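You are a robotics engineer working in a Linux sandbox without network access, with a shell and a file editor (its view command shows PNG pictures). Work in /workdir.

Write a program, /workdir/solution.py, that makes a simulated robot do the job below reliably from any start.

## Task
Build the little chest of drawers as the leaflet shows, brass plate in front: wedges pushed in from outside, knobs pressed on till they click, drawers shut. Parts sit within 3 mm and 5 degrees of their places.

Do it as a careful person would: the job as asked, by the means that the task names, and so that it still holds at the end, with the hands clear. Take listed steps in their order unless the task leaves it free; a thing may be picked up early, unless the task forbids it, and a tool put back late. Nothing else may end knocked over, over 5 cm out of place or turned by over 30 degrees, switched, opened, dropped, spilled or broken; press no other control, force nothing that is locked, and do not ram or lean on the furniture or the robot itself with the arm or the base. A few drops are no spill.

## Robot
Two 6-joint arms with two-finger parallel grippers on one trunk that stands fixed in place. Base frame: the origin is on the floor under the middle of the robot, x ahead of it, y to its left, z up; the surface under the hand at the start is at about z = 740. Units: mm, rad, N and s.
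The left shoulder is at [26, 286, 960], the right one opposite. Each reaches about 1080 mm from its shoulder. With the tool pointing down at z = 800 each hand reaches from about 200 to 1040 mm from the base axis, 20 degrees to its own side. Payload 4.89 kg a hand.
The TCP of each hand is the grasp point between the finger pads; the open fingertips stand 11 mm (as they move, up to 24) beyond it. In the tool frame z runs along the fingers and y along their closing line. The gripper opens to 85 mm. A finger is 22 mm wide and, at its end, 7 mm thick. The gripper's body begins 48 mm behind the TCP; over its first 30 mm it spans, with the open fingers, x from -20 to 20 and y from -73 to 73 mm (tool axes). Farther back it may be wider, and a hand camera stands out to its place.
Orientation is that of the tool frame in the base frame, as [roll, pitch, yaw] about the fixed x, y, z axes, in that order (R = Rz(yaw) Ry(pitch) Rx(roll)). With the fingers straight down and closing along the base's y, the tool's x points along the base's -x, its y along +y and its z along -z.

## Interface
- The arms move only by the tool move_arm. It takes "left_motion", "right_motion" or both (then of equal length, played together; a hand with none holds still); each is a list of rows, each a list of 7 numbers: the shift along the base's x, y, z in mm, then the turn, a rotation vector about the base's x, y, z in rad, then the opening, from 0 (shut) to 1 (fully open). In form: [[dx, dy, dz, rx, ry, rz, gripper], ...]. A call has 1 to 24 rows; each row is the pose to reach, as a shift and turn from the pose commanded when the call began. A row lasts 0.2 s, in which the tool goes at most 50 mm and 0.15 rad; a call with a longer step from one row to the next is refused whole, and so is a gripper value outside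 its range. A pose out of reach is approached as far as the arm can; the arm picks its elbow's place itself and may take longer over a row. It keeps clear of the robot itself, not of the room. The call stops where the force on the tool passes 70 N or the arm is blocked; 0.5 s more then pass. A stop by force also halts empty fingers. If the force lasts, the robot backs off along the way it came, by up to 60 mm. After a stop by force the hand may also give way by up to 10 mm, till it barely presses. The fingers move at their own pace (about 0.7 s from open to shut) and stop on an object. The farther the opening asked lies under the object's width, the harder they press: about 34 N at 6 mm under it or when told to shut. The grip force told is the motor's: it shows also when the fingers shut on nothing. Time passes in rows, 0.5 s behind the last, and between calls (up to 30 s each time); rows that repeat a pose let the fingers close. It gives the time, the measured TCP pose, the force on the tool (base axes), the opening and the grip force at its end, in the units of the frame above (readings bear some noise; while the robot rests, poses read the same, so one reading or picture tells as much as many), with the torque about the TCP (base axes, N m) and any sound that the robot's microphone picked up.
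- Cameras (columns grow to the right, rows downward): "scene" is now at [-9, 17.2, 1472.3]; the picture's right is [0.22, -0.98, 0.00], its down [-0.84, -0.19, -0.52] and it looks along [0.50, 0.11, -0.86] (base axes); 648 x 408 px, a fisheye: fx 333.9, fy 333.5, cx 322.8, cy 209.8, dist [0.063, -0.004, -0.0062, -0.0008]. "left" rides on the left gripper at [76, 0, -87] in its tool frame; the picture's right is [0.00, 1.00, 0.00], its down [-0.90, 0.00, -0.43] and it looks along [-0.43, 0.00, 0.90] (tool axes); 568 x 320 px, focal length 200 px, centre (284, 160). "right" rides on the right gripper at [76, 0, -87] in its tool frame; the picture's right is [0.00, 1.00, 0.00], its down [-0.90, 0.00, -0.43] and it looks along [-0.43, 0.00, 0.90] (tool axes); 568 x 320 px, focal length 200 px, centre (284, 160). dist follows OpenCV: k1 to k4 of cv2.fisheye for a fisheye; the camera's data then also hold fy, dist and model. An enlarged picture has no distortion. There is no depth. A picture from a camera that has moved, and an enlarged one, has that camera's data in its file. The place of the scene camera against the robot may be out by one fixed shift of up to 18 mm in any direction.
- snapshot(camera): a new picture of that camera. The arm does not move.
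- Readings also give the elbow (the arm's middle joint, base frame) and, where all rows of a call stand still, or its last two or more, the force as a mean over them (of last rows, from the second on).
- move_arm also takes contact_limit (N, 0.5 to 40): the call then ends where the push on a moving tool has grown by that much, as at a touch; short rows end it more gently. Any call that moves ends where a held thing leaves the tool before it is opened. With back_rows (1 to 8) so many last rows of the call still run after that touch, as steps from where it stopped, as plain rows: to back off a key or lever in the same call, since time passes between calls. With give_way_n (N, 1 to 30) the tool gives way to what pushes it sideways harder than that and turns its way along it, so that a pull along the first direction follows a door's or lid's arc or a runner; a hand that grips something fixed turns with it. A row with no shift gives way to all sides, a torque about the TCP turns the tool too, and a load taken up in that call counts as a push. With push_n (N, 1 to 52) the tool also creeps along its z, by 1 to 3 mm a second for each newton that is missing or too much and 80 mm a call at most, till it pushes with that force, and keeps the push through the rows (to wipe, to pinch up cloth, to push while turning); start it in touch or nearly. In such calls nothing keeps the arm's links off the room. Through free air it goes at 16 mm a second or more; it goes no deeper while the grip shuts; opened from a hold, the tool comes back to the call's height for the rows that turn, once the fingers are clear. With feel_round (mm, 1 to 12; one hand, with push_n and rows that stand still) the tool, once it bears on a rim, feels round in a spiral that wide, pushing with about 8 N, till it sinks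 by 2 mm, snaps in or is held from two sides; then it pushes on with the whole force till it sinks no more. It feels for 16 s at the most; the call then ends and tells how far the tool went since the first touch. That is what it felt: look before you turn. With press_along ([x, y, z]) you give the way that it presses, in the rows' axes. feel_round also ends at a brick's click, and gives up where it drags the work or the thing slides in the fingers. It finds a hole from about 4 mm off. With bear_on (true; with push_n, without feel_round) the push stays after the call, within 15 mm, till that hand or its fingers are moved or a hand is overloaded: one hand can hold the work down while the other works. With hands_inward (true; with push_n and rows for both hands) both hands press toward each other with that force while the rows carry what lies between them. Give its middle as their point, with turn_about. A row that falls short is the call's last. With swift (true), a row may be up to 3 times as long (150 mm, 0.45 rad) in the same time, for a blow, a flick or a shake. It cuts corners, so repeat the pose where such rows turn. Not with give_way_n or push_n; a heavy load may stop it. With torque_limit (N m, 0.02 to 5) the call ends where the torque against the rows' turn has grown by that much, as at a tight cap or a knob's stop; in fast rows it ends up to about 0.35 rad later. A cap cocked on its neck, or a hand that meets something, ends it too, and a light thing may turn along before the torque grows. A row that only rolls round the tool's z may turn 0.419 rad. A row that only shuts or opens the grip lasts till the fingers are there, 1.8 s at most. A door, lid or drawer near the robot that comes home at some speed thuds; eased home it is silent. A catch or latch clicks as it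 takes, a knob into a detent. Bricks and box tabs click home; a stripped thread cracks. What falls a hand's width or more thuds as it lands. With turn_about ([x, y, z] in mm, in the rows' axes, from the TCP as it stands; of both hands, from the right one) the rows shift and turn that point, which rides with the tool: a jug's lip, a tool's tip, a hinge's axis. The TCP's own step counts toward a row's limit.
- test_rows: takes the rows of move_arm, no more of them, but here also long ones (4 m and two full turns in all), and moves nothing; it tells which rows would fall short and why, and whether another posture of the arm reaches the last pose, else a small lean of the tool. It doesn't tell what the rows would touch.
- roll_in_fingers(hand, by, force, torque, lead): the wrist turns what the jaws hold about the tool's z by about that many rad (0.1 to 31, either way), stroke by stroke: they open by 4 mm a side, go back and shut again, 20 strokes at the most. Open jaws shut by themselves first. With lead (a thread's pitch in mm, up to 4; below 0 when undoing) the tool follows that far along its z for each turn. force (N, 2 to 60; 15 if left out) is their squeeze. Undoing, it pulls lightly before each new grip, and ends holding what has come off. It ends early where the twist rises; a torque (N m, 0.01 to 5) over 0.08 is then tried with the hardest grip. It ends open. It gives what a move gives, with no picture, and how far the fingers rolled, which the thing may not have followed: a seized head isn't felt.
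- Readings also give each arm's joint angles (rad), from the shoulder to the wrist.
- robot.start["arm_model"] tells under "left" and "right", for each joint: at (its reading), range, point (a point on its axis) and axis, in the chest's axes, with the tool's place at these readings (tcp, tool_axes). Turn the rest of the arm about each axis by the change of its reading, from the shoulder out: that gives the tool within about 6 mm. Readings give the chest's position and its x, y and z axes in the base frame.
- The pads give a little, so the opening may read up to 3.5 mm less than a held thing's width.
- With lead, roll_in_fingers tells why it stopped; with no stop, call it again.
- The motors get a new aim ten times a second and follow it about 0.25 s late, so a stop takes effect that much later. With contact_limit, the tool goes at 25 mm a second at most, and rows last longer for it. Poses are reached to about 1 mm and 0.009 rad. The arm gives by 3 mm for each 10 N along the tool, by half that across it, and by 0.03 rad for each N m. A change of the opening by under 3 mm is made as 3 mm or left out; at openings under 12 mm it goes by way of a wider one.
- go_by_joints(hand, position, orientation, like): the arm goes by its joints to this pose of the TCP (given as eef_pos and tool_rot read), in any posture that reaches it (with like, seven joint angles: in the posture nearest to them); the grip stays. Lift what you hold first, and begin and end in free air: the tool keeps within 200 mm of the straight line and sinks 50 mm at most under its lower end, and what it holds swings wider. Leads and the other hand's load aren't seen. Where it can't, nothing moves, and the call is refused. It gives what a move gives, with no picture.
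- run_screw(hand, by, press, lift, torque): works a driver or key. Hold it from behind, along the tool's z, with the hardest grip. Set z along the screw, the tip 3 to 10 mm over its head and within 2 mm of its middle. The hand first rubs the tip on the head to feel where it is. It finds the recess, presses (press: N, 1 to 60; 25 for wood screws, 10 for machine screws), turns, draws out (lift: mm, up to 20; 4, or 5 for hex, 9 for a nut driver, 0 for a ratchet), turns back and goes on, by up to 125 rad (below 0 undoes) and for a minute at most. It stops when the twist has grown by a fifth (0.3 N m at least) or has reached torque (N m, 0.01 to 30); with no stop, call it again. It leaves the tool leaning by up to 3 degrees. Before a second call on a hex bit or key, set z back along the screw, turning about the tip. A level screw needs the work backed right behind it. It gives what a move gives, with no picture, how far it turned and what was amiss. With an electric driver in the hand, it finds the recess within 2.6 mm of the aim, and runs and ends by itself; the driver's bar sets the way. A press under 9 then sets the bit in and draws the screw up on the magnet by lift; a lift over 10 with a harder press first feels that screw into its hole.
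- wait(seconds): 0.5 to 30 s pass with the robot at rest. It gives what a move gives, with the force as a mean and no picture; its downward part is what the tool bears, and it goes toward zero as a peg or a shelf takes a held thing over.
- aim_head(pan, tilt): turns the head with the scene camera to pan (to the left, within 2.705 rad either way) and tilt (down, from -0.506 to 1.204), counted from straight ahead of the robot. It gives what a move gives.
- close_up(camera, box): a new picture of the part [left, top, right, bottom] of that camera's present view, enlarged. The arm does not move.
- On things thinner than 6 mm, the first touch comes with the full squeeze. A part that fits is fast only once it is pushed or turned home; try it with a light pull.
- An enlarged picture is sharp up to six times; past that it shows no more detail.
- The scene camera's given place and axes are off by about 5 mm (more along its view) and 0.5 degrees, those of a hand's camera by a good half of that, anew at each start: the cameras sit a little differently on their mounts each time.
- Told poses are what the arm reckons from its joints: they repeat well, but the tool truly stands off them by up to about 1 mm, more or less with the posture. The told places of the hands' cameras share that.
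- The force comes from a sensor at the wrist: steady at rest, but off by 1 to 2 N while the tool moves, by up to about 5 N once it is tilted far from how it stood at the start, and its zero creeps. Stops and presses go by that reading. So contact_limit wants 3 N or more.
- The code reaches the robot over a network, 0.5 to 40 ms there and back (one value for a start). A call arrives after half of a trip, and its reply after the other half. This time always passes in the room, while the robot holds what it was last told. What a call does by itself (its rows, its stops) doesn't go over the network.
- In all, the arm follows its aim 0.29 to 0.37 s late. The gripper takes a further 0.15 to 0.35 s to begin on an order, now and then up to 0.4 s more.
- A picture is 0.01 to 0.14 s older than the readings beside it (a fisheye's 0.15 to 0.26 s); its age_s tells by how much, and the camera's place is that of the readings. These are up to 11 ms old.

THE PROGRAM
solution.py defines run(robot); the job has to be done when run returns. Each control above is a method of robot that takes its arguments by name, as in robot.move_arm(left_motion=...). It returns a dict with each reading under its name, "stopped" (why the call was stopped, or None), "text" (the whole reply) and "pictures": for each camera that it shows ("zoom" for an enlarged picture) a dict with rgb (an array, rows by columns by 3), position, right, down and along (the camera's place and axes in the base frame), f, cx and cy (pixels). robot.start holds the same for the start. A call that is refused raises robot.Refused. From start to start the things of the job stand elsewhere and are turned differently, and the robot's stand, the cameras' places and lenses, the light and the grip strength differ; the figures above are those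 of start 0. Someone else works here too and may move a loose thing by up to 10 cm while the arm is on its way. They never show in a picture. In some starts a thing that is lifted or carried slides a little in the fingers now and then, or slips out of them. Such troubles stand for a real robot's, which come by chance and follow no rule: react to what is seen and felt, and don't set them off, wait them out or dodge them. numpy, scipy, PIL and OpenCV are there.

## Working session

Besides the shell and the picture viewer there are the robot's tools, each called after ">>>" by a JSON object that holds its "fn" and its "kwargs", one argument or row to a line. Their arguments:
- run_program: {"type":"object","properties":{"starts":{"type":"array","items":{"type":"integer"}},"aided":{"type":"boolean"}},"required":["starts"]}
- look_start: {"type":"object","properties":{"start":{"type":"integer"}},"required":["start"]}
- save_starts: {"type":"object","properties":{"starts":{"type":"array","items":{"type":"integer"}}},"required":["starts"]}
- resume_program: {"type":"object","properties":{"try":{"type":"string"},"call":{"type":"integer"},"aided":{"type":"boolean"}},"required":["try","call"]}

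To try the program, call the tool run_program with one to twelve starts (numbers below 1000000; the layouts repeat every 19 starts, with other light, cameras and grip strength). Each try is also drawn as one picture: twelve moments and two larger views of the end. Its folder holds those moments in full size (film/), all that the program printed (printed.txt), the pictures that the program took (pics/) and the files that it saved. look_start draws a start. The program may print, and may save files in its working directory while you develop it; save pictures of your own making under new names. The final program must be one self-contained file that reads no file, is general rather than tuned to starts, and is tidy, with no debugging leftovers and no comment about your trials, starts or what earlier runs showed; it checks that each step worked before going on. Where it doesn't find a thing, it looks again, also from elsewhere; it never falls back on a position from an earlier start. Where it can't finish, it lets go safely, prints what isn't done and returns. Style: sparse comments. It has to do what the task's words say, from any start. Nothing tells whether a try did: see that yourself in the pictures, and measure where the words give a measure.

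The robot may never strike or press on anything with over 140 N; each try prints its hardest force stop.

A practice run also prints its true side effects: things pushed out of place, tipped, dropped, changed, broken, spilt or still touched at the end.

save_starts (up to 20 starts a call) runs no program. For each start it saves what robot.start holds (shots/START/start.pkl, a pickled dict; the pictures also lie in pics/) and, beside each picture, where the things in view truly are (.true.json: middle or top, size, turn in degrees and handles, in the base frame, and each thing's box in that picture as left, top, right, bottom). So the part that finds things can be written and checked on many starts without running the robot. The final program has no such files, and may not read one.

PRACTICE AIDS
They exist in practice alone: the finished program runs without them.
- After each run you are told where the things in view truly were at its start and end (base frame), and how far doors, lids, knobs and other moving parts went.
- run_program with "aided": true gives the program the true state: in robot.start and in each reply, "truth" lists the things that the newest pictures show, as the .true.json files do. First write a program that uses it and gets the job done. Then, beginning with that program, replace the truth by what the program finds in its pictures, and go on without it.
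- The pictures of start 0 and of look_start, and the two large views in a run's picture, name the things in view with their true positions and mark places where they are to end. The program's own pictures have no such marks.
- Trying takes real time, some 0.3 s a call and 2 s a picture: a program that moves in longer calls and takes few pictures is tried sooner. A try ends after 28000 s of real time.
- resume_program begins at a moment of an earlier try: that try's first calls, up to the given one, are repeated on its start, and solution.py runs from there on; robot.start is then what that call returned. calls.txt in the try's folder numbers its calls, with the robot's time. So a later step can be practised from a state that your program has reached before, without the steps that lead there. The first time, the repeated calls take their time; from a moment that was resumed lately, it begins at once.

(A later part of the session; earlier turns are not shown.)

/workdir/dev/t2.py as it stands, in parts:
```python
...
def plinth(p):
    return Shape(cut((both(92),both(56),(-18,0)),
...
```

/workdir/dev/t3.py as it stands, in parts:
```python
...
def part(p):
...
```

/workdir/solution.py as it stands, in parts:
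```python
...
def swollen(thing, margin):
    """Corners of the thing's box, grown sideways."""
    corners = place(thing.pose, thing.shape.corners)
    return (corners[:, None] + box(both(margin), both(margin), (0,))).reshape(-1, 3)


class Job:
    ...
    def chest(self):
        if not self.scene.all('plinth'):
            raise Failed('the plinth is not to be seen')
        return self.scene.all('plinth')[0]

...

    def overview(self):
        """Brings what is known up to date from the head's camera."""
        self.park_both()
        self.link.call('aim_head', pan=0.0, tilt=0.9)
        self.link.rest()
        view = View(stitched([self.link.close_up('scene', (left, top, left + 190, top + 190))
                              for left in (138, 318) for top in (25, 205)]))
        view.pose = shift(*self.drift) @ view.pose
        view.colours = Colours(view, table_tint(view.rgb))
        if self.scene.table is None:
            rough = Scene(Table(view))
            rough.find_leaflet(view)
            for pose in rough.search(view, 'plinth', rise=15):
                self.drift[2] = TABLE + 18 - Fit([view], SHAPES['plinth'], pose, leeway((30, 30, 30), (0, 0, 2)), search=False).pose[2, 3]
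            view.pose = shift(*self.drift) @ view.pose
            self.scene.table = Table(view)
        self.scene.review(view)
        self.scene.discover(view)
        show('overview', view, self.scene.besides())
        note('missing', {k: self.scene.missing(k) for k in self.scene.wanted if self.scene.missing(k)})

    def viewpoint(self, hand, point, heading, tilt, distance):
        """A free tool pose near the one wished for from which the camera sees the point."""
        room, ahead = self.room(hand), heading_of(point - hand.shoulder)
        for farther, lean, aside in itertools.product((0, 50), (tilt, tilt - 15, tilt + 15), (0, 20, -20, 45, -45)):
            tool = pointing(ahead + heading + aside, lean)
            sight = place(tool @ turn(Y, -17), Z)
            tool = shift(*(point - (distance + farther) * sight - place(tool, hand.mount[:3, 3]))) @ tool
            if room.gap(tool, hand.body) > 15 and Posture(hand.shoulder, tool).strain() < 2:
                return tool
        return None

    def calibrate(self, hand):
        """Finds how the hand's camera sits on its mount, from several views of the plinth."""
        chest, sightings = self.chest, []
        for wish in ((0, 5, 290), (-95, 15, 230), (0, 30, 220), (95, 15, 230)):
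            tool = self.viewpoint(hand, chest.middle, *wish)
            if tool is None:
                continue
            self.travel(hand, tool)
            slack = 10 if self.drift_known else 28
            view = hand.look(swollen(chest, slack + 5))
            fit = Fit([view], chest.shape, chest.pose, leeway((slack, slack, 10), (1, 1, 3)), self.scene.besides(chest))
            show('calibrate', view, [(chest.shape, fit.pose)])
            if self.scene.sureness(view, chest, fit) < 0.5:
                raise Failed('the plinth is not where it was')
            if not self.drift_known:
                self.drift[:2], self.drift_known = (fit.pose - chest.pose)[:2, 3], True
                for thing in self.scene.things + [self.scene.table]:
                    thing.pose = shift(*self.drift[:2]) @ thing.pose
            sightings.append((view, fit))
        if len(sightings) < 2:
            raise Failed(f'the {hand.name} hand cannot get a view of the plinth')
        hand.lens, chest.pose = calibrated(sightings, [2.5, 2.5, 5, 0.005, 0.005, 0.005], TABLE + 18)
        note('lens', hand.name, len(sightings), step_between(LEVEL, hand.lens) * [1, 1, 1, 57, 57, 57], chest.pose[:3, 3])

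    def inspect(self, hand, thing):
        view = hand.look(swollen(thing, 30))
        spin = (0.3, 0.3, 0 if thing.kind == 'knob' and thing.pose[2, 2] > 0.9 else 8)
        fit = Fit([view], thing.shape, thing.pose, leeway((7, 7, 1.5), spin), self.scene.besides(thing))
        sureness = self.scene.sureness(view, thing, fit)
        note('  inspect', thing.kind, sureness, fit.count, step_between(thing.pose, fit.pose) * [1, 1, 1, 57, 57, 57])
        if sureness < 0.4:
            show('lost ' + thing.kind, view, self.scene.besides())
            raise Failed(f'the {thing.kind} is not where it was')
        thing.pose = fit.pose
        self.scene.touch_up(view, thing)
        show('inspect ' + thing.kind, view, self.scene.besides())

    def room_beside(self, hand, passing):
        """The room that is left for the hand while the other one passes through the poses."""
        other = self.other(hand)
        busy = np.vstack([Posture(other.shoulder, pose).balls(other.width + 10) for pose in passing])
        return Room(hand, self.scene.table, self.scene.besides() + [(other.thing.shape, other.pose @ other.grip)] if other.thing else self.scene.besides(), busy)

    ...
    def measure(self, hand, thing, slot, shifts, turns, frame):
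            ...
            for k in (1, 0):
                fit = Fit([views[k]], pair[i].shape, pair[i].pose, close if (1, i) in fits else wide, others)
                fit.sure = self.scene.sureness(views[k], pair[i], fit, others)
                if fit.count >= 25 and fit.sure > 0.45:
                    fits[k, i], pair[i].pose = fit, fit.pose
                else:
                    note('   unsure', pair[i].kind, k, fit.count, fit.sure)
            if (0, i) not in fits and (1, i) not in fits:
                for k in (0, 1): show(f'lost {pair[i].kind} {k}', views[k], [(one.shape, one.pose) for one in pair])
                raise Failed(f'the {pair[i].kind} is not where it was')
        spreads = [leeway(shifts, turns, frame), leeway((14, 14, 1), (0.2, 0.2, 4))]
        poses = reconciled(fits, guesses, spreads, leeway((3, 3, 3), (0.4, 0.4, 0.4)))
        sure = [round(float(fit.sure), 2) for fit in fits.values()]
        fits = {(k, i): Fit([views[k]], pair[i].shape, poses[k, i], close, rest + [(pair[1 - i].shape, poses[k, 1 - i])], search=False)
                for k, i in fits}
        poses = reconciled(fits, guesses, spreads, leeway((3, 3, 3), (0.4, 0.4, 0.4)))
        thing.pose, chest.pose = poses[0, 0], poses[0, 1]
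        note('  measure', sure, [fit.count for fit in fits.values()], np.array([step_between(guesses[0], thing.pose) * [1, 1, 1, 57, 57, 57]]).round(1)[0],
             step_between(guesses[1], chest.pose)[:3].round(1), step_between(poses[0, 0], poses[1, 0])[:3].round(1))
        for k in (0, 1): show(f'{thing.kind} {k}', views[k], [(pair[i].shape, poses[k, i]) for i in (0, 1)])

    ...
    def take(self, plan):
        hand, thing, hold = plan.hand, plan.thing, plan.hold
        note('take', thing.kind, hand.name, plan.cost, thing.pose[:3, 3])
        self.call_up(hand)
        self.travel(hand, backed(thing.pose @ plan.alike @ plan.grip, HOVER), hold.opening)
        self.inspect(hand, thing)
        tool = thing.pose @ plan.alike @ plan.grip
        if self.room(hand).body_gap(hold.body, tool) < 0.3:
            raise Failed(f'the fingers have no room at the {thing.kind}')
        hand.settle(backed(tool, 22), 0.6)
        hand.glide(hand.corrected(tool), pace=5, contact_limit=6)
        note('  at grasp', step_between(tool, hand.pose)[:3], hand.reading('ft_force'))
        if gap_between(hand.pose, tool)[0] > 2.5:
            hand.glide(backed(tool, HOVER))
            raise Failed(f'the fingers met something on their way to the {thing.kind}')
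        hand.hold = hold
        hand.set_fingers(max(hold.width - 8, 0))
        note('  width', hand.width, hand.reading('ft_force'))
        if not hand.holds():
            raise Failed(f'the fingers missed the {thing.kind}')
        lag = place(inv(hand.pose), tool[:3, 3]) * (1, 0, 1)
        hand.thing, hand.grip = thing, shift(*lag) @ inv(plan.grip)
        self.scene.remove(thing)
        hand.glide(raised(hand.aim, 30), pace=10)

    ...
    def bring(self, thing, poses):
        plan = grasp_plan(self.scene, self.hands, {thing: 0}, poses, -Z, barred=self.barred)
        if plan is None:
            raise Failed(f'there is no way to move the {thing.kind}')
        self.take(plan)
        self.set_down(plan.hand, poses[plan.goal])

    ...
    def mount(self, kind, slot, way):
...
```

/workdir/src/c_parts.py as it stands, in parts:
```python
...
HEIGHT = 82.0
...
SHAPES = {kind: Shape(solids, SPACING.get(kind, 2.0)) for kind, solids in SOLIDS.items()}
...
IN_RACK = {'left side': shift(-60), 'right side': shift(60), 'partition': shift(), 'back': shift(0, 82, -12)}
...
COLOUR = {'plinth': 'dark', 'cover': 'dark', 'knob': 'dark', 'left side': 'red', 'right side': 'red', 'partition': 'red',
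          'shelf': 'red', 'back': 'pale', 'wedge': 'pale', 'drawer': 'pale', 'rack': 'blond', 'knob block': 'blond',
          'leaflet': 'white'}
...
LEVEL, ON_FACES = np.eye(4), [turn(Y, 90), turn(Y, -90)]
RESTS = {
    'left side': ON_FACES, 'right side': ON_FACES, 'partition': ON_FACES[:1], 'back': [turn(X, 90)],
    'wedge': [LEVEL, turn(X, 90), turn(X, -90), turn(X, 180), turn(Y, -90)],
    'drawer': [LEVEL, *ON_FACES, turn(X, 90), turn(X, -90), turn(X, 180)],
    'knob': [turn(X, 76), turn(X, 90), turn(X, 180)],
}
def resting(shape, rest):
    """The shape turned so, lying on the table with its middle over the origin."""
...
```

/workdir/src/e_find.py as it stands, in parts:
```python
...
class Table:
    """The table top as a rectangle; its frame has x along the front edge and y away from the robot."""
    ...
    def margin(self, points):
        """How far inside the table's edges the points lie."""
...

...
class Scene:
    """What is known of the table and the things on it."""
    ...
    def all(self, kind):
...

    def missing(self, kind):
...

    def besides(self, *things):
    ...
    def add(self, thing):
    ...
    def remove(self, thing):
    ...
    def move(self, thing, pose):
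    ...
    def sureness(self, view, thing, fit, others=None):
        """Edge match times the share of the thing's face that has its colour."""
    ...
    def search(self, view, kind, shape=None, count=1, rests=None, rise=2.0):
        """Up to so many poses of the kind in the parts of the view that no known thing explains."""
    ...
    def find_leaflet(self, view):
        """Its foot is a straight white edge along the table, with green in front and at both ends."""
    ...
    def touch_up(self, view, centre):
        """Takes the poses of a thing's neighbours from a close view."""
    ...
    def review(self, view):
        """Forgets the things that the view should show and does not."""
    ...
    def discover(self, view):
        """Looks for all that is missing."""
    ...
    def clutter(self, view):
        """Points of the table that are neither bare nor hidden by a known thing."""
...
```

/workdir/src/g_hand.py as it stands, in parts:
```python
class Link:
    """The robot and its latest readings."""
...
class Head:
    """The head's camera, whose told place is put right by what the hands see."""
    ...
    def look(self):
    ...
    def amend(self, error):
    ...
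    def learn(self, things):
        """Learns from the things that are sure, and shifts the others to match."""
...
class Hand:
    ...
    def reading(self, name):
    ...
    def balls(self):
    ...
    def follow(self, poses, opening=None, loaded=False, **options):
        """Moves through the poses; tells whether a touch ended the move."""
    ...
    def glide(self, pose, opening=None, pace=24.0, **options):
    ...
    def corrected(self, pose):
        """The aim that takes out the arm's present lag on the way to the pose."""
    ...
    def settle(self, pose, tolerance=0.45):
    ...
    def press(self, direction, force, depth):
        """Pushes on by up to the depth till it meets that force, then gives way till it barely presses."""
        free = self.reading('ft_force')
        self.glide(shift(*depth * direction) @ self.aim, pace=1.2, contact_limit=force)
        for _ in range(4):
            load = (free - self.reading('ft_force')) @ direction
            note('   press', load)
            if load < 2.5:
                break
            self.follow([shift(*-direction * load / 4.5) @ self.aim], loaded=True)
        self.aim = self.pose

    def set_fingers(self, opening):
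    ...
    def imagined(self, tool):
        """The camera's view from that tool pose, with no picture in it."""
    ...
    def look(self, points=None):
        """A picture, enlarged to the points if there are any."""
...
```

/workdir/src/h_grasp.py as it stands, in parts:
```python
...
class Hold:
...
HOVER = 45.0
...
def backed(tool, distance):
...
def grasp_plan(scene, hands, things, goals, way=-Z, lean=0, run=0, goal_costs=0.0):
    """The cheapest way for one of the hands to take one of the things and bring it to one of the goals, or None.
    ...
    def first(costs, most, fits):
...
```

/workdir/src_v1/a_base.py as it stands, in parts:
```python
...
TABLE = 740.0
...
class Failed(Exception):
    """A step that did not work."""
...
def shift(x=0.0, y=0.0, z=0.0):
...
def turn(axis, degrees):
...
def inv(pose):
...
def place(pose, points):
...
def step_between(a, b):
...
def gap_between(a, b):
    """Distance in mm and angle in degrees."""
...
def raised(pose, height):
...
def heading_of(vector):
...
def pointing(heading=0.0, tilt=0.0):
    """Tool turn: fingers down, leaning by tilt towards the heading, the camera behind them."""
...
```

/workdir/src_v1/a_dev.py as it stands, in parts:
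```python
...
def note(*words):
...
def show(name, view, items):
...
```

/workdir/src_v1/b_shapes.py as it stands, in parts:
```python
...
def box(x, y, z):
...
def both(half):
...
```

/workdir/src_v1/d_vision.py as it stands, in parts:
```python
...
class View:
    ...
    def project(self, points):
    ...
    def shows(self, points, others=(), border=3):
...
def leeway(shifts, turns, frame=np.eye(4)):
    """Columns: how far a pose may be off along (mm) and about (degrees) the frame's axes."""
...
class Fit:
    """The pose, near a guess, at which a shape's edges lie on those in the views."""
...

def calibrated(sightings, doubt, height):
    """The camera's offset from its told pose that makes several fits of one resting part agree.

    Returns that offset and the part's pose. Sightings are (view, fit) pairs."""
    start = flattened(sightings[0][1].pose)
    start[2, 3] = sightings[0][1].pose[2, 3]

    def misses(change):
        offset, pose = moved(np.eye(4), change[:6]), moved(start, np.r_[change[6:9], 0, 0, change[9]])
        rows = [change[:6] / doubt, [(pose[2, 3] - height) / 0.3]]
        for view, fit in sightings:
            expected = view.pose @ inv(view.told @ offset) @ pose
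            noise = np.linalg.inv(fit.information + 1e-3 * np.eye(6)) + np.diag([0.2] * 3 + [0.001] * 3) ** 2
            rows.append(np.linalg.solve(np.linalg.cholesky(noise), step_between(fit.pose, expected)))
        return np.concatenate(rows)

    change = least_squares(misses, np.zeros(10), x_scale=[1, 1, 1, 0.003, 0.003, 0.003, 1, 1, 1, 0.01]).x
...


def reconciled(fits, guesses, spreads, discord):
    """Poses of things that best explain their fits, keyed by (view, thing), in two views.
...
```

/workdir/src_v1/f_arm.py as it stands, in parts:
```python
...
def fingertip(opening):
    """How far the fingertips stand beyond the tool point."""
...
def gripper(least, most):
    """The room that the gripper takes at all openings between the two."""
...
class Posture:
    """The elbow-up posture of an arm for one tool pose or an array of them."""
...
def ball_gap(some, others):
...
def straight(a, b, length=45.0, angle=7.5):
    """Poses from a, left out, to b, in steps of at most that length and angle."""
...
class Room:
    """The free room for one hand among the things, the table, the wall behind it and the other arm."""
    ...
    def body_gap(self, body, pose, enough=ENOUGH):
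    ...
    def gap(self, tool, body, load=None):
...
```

```bash
cd /workdir; cat > src/i_job.py <<'EOF'

# ---------------------------------------------------------------- the job

TROUBLES = Failed, ValueError, cv2.error


def swollen(thing, margin):
    """Corners of the thing's box, grown sideways."""
    corners = place(thing.pose, thing.shape.corners)
    return (corners[:, None] + box(both(margin), both(margin), (0,))).reshape(-1, 3)


def nudges(frame, way):
    """Small shifts across a way that is given in the frame's axes, the first of them none."""
    steps = np.array([(0, 0), (0, 1), (0, -1), (1, 0), (-1, 0), (1, 1), (-1, -1), (1, -1), (-1, 1)])
    return [shift(*step) for step in 1.1 * steps @ frame[:3, :3].T[np.abs(way) < 0.5]]


class Crew:
    """Both hands and the head: getting about, looking and handling."""

    def __init__(self, robot):
        self.link = Link(robot)
        self.head = Head(self.link)
        self.hands = [Hand(self.link, name) for name in ('left', 'right')]
        self.scene = Scene()
        self.lost_at, self.streak = None, 0

    @property
    def chest(self):
        if not self.scene.all('plinth'):
            raise Failed('the plinth is not to be seen')
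        return self.scene.all('plinth')[0]

    def other(self, hand):
        return self.hands[hand is self.hands[0]]

    def forget(self, thing):
        self.scene.things.remove(thing)
        self.lost_at = thing.middle
        return Failed(f'the {thing.kind} is not where it was')

    # ---- getting about

    def room(self, hand, *without):
        return Room(hand, self.scene.table, self.scene.besides(*without), self.other(hand).balls())

    def room_beside(self, hand, passing):
        """The room that is left for the hand while the other one passes through the poses."""
        other = self.other(hand)
        busy = np.vstack([Posture(other.shoulder, pose).balls(other.width + 10) for pose in passing + [other.pose]])
        held = [(other.thing.shape, other.pose @ other.grip)] if other.thing else []
        return Room(hand, self.scene.table, self.scene.besides() + held, busy)

    def route(self, hand, pose, opening=None):
        widths = sorted(round(width) for width in (hand.width, hand.width if opening is None else opening))
        return self.room(hand).path(hand.aim, pose, gripper(*widths), hand.load) + [pose]

    def travel(self, hand, pose, opening=None):
        hand.follow(self.route(hand, pose, opening), opening)

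    def park(self, hand):
        rest = shift(360, np.sign(hand.shoulder[1]) * 450, 1100) @ pointing()
        if gap_between(hand.pose, rest)[0] > 10:
            self.travel(hand, rest)

    def make_way(self, hand):
        try:
            self.park(self.other(hand))
        except Failed:
            self.park(hand)
            self.park(self.other(hand))

    def park_both(self):
        self.make_way(self.hands[0])
        self.park(self.hands[0])

    # ---- looking

    def overview(self):
        """Brings what is known up to date from the head's camera."""
        self.park_both()
        head, scene, known = self.head, self.scene, list(self.scene.things)
        view = head.look()
        if scene.table is None:
            rough = Scene(Table(view))
            rough.find_leaflet(view)
            for pose in rough.search(view, 'plinth', rise=15):
                fit = Fit([view], SHAPES['plinth'], pose, leeway((30, 30, 30), (0, 0, 2)), search=False)
                head.rise = TABLE + 18 - fit.pose[2, 3]
            scene.table = Table(head.amend(head.error))
        scene.review(view)
        scene.discover(view)
        for thing in scene.things:
            if thing not in known:
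                thing.pixel = view.project(thing.middle)
        for thing in known:
            if thing not in scene.things:
                head.anchors.pop(thing, None)
                self.lost_at = thing.middle
        show('overview', view, scene.besides())
        note('missing', {k: scene.missing(k) for k in scene.wanted if scene.missing(k)}, 'gone', [t.kind for t in known if t not in scene.things])
        head.learn(scene.things)

    def viewpoint(self, hand, point, heading, tilt, distance):
        """A free tool pose near the one wished for from which the camera sees the point."""
        room = self.room(hand)
        for farther, lean, aside in itertools.product((0, 50), (tilt, tilt - 15, tilt + 15), (0, 20, -20, 45, -45)):
            tool = pointing(heading + aside, lean)
            sight = place(tool @ turn(Y, -17), Z)
            tool = shift(*(point - (distance + farther) * sight - place(tool, hand.mount[:3, 3]))) @ tool
            if room.gap(tool, hand.body) > 15 and Posture(hand.shoulder, tool).strain() < 2:
                return tool
        return None

    def visit(self, point, tilt, distance, heading=None):
        """Takes an empty hand to look at the point; returns that hand, or None."""
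        for hand in sorted(self.hands, key=lambda hand: np.linalg.norm(point - hand.shoulder)):
            if not hand.thing:
                self.make_way(hand)
                tool = self.viewpoint(hand, point, heading_of(point - hand.shoulder) if heading is None else heading, tilt, distance)
                if tool is not None:
                    with contextlib.suppress(Failed):
                        self.travel(hand, tool)
                        return hand
        return None

    def hunt(self):
        """Looks with the hands' cameras for what is missing, first round where something was lost."""
        scene, spots = self.scene, box(np.arange(300, 1000, 170), np.arange(-510, 600, 170), (TABLE,))
        spots = sorted(spots[scene.table.margin(spots) > -30], key=lambda spot: np.linalg.norm(spot - (
            (600, 0, TABLE) if self.lost_at is None else self.lost_at)))
        views = [(spot, None) for spot in spots]
        if self.lost_at is not None:
            spot = np.r_[self.lost_at[:2], TABLE]
            views = [(spot, heading + 25 * self.streak) for heading in (-25, -115, 65)] + views
        for spot, heading in views:
            if not any(scene.missing(kind) > 0 for kind in COLOUR if kind != 'leaflet'):
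                return
            hand = self.visit(spot, 5, 300, heading)
            if hand:
                view = hand.look(spot + box(both(190), both(190), (0,)))
                scene.discover(view)
                show('hunt', view, scene.besides())

    def calibrate(self, hand):
        """Finds how the hand's camera sits on its mount, from several views of the plinth."""
        self.make_way(hand)
        chest, sightings = self.chest, []
        for aside, tilt, distance in ((0, 5, 290), (-95, 15, 230), (0, 30, 220), (95, 15, 230)):
            tool = self.viewpoint(hand, chest.middle, heading_of(chest.middle - hand.shoulder) + aside, tilt, distance)
            if tool is None:
                continue
            self.travel(hand, tool)
            slack = 10 if self.head.anchors else 28
            view = hand.look(swollen(chest, slack + 5))
            fit = Fit([view], chest.shape, chest.pose, leeway((slack, slack, 10), (1, 1, 3)), self.scene.besides(chest))
            show('calibrate', view, [(chest.shape, fit.pose)])
            if self.scene.sureness(view, chest, fit) < 0.5:
                raise self.forget(chest)
            if not chest.sure:
                chest.pose, chest.sure = shift(*(fit.pose - chest.pose)[:2, 3]) @ chest.pose, True
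                self.head.learn(self.scene.things)
            sightings.append((view, fit))
        if len(sightings) < 2:
            raise Failed(f'the {hand.name} hand cannot get a view of the plinth')
        lens, pose, discord = calibrated(sightings, [2.5, 2.5, 5, 0.005, 0.005, 0.005], TABLE + 18)
        note('lens', hand.name, len(sightings), step_between(LEVEL, lens) * [1, 1, 1, 57, 57, 57], pose[:3, 3], discord)
        if discord > 8:
            raise self.forget(chest)
        hand.lens, chest.pose = lens, pose
        self.head.learn(self.scene.things)
        self.scene.table = Table(self.head.view)

    def inspect(self, hand, thing):
        """Takes the poses of the thing and its neighbours from the hand's camera."""
        slack = 7 if self.head.anchors or thing.sure else 26
        view = hand.look(swollen(thing, slack + 23))
        spin = (0.3, 0.3, 0 if thing.kind == 'knob' and thing.pose[2, 2] > 0.9 else 8)
        fit = Fit([view], thing.shape, thing.pose, leeway((slack, slack, 1.5), spin), self.scene.besides(thing))
        note('  inspect', thing.kind, self.scene.sureness(view, thing, fit), fit.count, step_between(thing.pose, fit.pose) * [1, 1, 1, 57, 57, 57])
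        if self.scene.sureness(view, thing, fit) < 0.4:
            show('lost ' + thing.kind, view, self.scene.besides())
            raise self.forget(thing)
        self.scene.move(thing, fit.pose)
        thing.sure = True
        self.head.learn(self.scene.things)
        self.scene.touch_up(view, thing)
        show('inspect ' + thing.kind, view, self.scene.besides())

    def watch(self, hand, passing, thing, rank=0):
        """Takes the hand to where its camera best adds to what the other one sees of a part."""
        worker, room, chest = self.other(hand), self.room_beside(hand, passing), self.chest
        shape, pose = thing.shape, worker.pose @ worker.grip if worker.thing else thing.pose
        point, options = place(pose, shape.middle) - 0.3 * shape.radius * Z, []
        own = edge_hold(worker.imagined(worker.pose), shape, pose, self.scene.besides(thing))
        for heading, (tilt, above), distance in itertools.product(range(0, 360, 20), ((10, 10), (30, 5), (45, 0)), (230, 310)):
            tool = pointing(heading, tilt)
            sight = place(tool @ turn(Y, -25 - above), Z)
            tool = shift(*(point - distance * sight - place(tool, hand.mount[:3, 3]))) @ tool
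            strain = Posture(hand.shoulder, tool).strain()
            if strain < 2.5 and room.gap(tool, hand.body) > 18:
                view = hand.imagined(tool)
                view.blockers.append((worker.body, worker.pose, 0.0))
                holds = (own + edge_hold(view, shape, pose, self.scene.besides(thing)),
                         edge_hold(view, SHAPES['plinth'], chest.pose, self.scene.besides(chest, thing) + [(shape, pose)]))
                doubts = [np.trace(np.linalg.inv(hold)) for hold in holds]
                options.append((np.log(doubts) @ (0.5, 0.25) + 0.15 * strain, tool))
        note('  watch', len(options), np.array(sorted(option[0] for option in options)[:3]))
        for _, tool in sorted(options, key=lambda option: option[0])[max(min(rank, len(options) - 1), 0):][:5]:
            with contextlib.suppress(Failed):
                return self.travel(hand, tool)
        self.park(hand)

    def measure(self, hand, thing, slot, shifts, turns, frame, slid=None):
        """Takes the poses of the chest, which may have slid so far, and of a part at it from the pictures of both hands."""
        chest, views = self.chest, {}
        near, around = place(chest.pose @ slot, thing.shape.corners), place(chest.pose, chest.shape.points)
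        points = np.vstack([place(thing.pose, thing.shape.corners), near, around[cdist(around, near).min(1) < 45]])
        for k, eye in enumerate((hand, self.other(hand))):
            if k == 0 or eye.lens is not None and eye.imagined(eye.pose).shows(points).mean() > 0.6 and eye.way_out is None:
                views[k] = eye.look(points)
                views[k].blockers.append((self.other(eye).body, self.other(eye).pose, 0.0))
        pair, rest, fits = (thing, chest), self.scene.besides(thing, chest), {}
        guesses, close, discord = [thing.pose, chest.pose], leeway((3, 3, 3), (1, 1, 1)), leeway((3, 3, 3), (0.4, 0.4, 0.4))
        for i, wide in ((1, leeway((14, 14, 3), (0.5, 0.5, 4))), (0, leeway(np.maximum(shifts, 3), np.maximum(turns, 1), frame))):
            others = rest + [(pair[1 - i].shape, pair[1 - i].pose)]
            for k in sorted(views, reverse=True):
                starts = [pair[i].pose] + ([shift(*slid) @ chest.pose] if i and slid is not None and (1, i) not in fits else [])
                fit = max((Fit([views[k]], pair[i].shape, start, close if (1, i) in fits else wide, others) for start in starts),
                          key=lambda fit: fit.match)
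                note('   fit', pair[i].kind, k, fit.count, self.scene.sureness(views[k], pair[i], fit, others))
                if fit.count >= 25 and self.scene.sureness(views[k], pair[i], fit, others) > 0.45:
                    fits[k, i], pair[i].pose = fit, fit.pose
            if (0, i) not in fits and (1, i) not in fits:
                for k in views: show(f'lost {pair[i].kind} {k}', views[k], [(one.shape, one.pose) for one in pair])
                raise Failed(f'the {thing.kind} is not to be seen in the fingers') if pair[i] is hand.thing else self.forget(pair[i])
        spreads = [leeway(shifts, turns, frame), leeway((14, 14, 1), (0.2, 0.2, 4))]
        poses = reconciled(fits, guesses, spreads, discord)
        fits = {(k, i): Fit([views[k]], pair[i].shape, poses[k, i], close, rest + [(pair[1 - i].shape, poses[k, 1 - i])], search=False)
                for k, i in fits}
        poses = reconciled(fits, guesses, spreads, discord)
        thing.pose, chest.pose, chest.pixel, chest.sure = poses[0, 0], poses[0, 1], None, True
        note('  measure', (step_between(guesses[0], thing.pose) * [1, 1, 1, 57, 57, 57]).round(1), step_between(guesses[1], chest.pose)[:3].round(1), step_between(poses[0, 0], poses[1, 0])[:3].round(1))
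        for k in views: show(f'{thing.kind} {k}', views[k], [(pair[i].shape, poses[k, i]) for i in (0, 1)])

    def examine(self, hand, slot, slid=None):
        """Measures how the fingers hold their part."""
        self.link.rest()
        hand.thing.pose, slack = hand.pose @ hand.grip, 1 + min(self.streak, 2)
        self.measure(hand, hand.thing, slot, (5 + 4 * slack, 1, 5 + 4 * slack), (0.8, 7 * slack, 0.8), hand.pose, slid)
        hand.grip = inv(hand.pose) @ hand.thing.pose

    # ---- handling

    def grasp(self, plan):
        hand, thing, hold = plan.hand, plan.thing, plan.hold
        note('take', thing.kind, hand.name, plan.cost, thing.pose[:3, 3])
        self.make_way(hand)
        hand.mishaps[thing.kind] += 1
        self.travel(hand, backed(thing.pose @ plan.alike @ plan.grip, HOVER), hold.opening)
        hand.mishaps[thing.kind] -= 1
        self.inspect(hand, thing)
        tool = thing.pose @ plan.alike @ plan.grip
        if self.room(hand).body_gap(hold.body, tool) < 0.3:
            raise Failed(f'the fingers have no room at the {thing.kind}')
        hand.hold, hand.way_out, thing.pixel = hold, backed(tool, HOVER), None
        hand.settle(backed(tool, 22), 0.6)
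        hand.glide(hand.corrected(tool), pace=5, contact_limit=6)
        note('  at grasp', step_between(tool, hand.pose)[:3], hand.reading('ft_force'))
        if gap_between(hand.pose, tool)[0] > 2.5:
            hand.mishaps[thing.kind] += 1
            raise self.forget(thing)
        hand.set_fingers(max(hold.width - 8, 0))
        note('  width', hand.width, hand.reading('ft_force'))
        if not hand.holds():
            hand.set_fingers(hold.opening)
            hand.mishaps[thing.kind] += 1
            raise self.forget(thing)
        hand.grip = shift(*place(inv(hand.pose), tool[:3, 3]) * (1, 0, 1)) @ inv(plan.grip)
        hand.thing, hand.source, hand.way_out = thing, thing.pose @ plan.alike, None
        self.scene.remove(thing)

    def take(self, plan):
        self.grasp(plan)
        plan.hand.glide(raised(plan.hand.aim, 30), pace=10)

    def let_go(self, hand):
        thing, thing.pose = hand.thing, hand.pose @ hand.grip
        hand.thing, hand.way_out = None, backed(hand.aim, HOVER)
        self.scene.add(thing)
        hand.set_fingers(hand.hold.opening)
        hand.withdraw()

    def set_down(self, hand, pose):
        thing, tool = hand.thing, pose @ inv(hand.grip)
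        self.make_way(hand)
        self.travel(hand, raised(tool, 25))
        hand.way_out = hand.aim
        hand.feel_in(raised(tool, 25), raised(tool, -2), 6, nudges(pose, Z) if thing.kind in IN_RACK else [LEVEL])
        note('  down', (hand.pose @ hand.grip)[2, 3] - pose[2, 3], hand.reading('ft_force'))
        self.let_go(hand)
        thing.pose = pose
        self.inspect(hand, thing)

    def bring(self, plan, pose):
        """Carries a thing to the pose; the rack is slid there with what stands in it."""
        hand, thing = plan.hand, plan.thing
        if thing.kind != 'rack':
            self.take(plan)
            return self.set_down(hand, pose)
        riders = {board: inv(thing.pose) @ board.pose for board in self.scene.riders(thing)}
        self.grasp(plan)
        try:
            hand.follow(straight(hand.aim, pose @ inv(hand.grip), 4, 2), contact_limit=15)
            note('  dragged', step_between(pose, hand.pose @ hand.grip) * [1, 1, 1, 57, 57, 57], hand.reading('ft_force'))
        finally:
            self.let_go(hand)
            for board, seat in riders.items():
                board.pose, board.pixel = thing.pose @ plan.alike @ seat, None
        self.inspect(hand, thing)

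    def carry(self, thing, pose):
        plan = grasp_plan(self.scene, self.hands, [thing], [pose])
        if plan is None:
            raise Failed(f'there is no way to move the {thing.kind}')
        self.bring(plan, pose)

    def free_spots(self, thing, site):
        """A few spots on the table with room round them, clear of the chest's site and within reach of both hands."""
        spots = box(np.arange(330, 800, 15), np.arange(-400, 400, 15), (TABLE,))
        spots = spots[self.scene.table.margin(spots) > thing.shape.radius + 20]
        taken = self.scene.besides(thing) + [(SHAPES['cover'], site @ shift(y=y)) for y in (0, -110)]
        points = np.vstack([place(pose, shape.cloud[::8]) for shape, pose in taken] + [self.scene.clutter(self.head.view)])
        room = cdist(spots[:, :2], points[:, :2]).min(1) - thing.shape.radius
        reach = np.max([np.linalg.norm((spots - hand.shoulder)[:, :2], axis=1) for hand in self.hands], axis=0)
        cost = 4 * np.exp(-room / 30) + np.exp((reach - 860) / 50) + 0.002 * np.linalg.norm(spots - thing.middle, axis=1)
        chosen = []
        for i in np.argsort(cost):
            if room[i] > 8 and len(chosen) < 2 and all(np.linalg.norm(spots[i] - spot) > 90 for spot in chosen):
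                chosen.append(spots[i])
        if not chosen:
            raise Failed(f'there is no room for the {thing.kind}')
        return chosen

    def other_poses(self, thing):
        """Lists of poses to which the thing might be brought, the easiest list first."""
        middle = shift(*thing.middle[:2])
        if thing.kind == 'rack':
            room = Room(None, None, self.scene.besides(thing, *self.scene.riders(thing)))
            steps = [np.zeros(3)] + [place(turn(Z, heading), 36 * X) for heading in range(0, 360, 45)]
            poses = [shift(*step) @ middle @ turn(Z, angle) @ inv(middle) @ thing.pose for step in steps for angle in (0, -12, 12, -23, 23)]
            yield [pose for pose in poses[1:] if self.scene.table.margin(place(pose, thing.shape.corners)).min() > 5
                   and all(room.body_gap(thing.shape, raised(one, 8), 6) > 5 for one in straight(thing.pose, pose, 12))]
            return
        spots = self.free_spots(thing, self.chest.pose)
        for rest in [inv(middle) @ thing.pose] + [resting(thing.shape, rest) for rest in RESTS.get(thing.kind, [])[:3]]:
            yield [shift(*spot[:2]) @ turn(Z, heading) @ rest for spot in spots for heading in range(0, 360, 30)]

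    def rearrange(self, things, judge, limit):
        """Brings one of the things to where the judge finds a plan for it, if all that costs less than the limit."""
        scene = self.scene
        for thing in things:
            mover = next((rack for rack in scene.all('rack') if thing in scene.riders(rack)), thing)
            if mover is not thing and mover.pixel is None and self.rack_moved:
                continue
            home = mover.pose
            for poses in filter(None, self.other_poses(mover)):
                costs = []
                for pose in poses:
                    scene.move(mover, pose)
                    plan = judge([thing])
                    costs.append(plan.cost if plan else np.inf)
                scene.move(mover, home)
                plan = grasp_plan(scene, self.hands, [mover], poses, goal_costs=costs)
                note('  rearrange', mover.kind, limit, min(costs), plan and plan.cost)
                if plan and plan.cost < limit:
                    self.rack_moved |= mover is not thing
                    return self.bring(plan, poses[plan.goal])

    def steady(self, hand, passing):
        """Holds the chest down by its handle, clear of the other hand's poses; tells whether there was room for that."""
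        top, room, options = self.chest.pose @ shift(z=HEIGHT + 34), self.room_beside(hand, passing), []
        for heading, tilt, spin in itertools.product(range(0, 360, 30), (0, 20, 35, 48), range(0, 360, 90)):
            tool = pointing(heading, tilt) @ turn(Z, spin)
            tips = place(tool, box(both(11), both(7), (fingertip(0),)))
            tool = shift(*top[:3, 3] - tips[tips[:, 2] < tips[:, 2].min() + 0.1].mean(0)) @ tool
            posture = Posture(hand.shoulder, tool)
            if posture.possible:
                crowding = 8 * np.exp(-ball_gap(posture.balls(0), room.other_arm) / 25)
                options.append((posture.strain() + (tilt / 30) ** 2 + crowding, tool))
        free = (tool for _, tool in sorted(options, key=lambda option: option[0]) if room.gap(raised(tool, 8), gripper(0, 0)) > 6)
        for tool in itertools.islice(free, 6):
            try:
                path = self.route(hand, raised(tool, 18), 0)
            except Failed:
                continue
            hand.follow(path, 0)
            hand.way_out = raised(tool, 30)
            hand.glide(raised(tool, -5), pace=4, contact_limit=6)
            if hand.pose[2, 3] < tool[2, 3] - 4:
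                hand.glide(raised(tool, -5), pace=4, contact_limit=6)
            hand.follow([hand.aim] * 12, push_n=32, press_along=[0.0, 0.0, -1.0], bear_on=True)
            note('  steady', step_between(tool, hand.pose)[:3], hand.reading('ft_force'), Posture(hand.shoulder, tool).tilt)
            return True
        note('  NO STEADY')
        return False
EOF
echo
```

```text
(no output)
```

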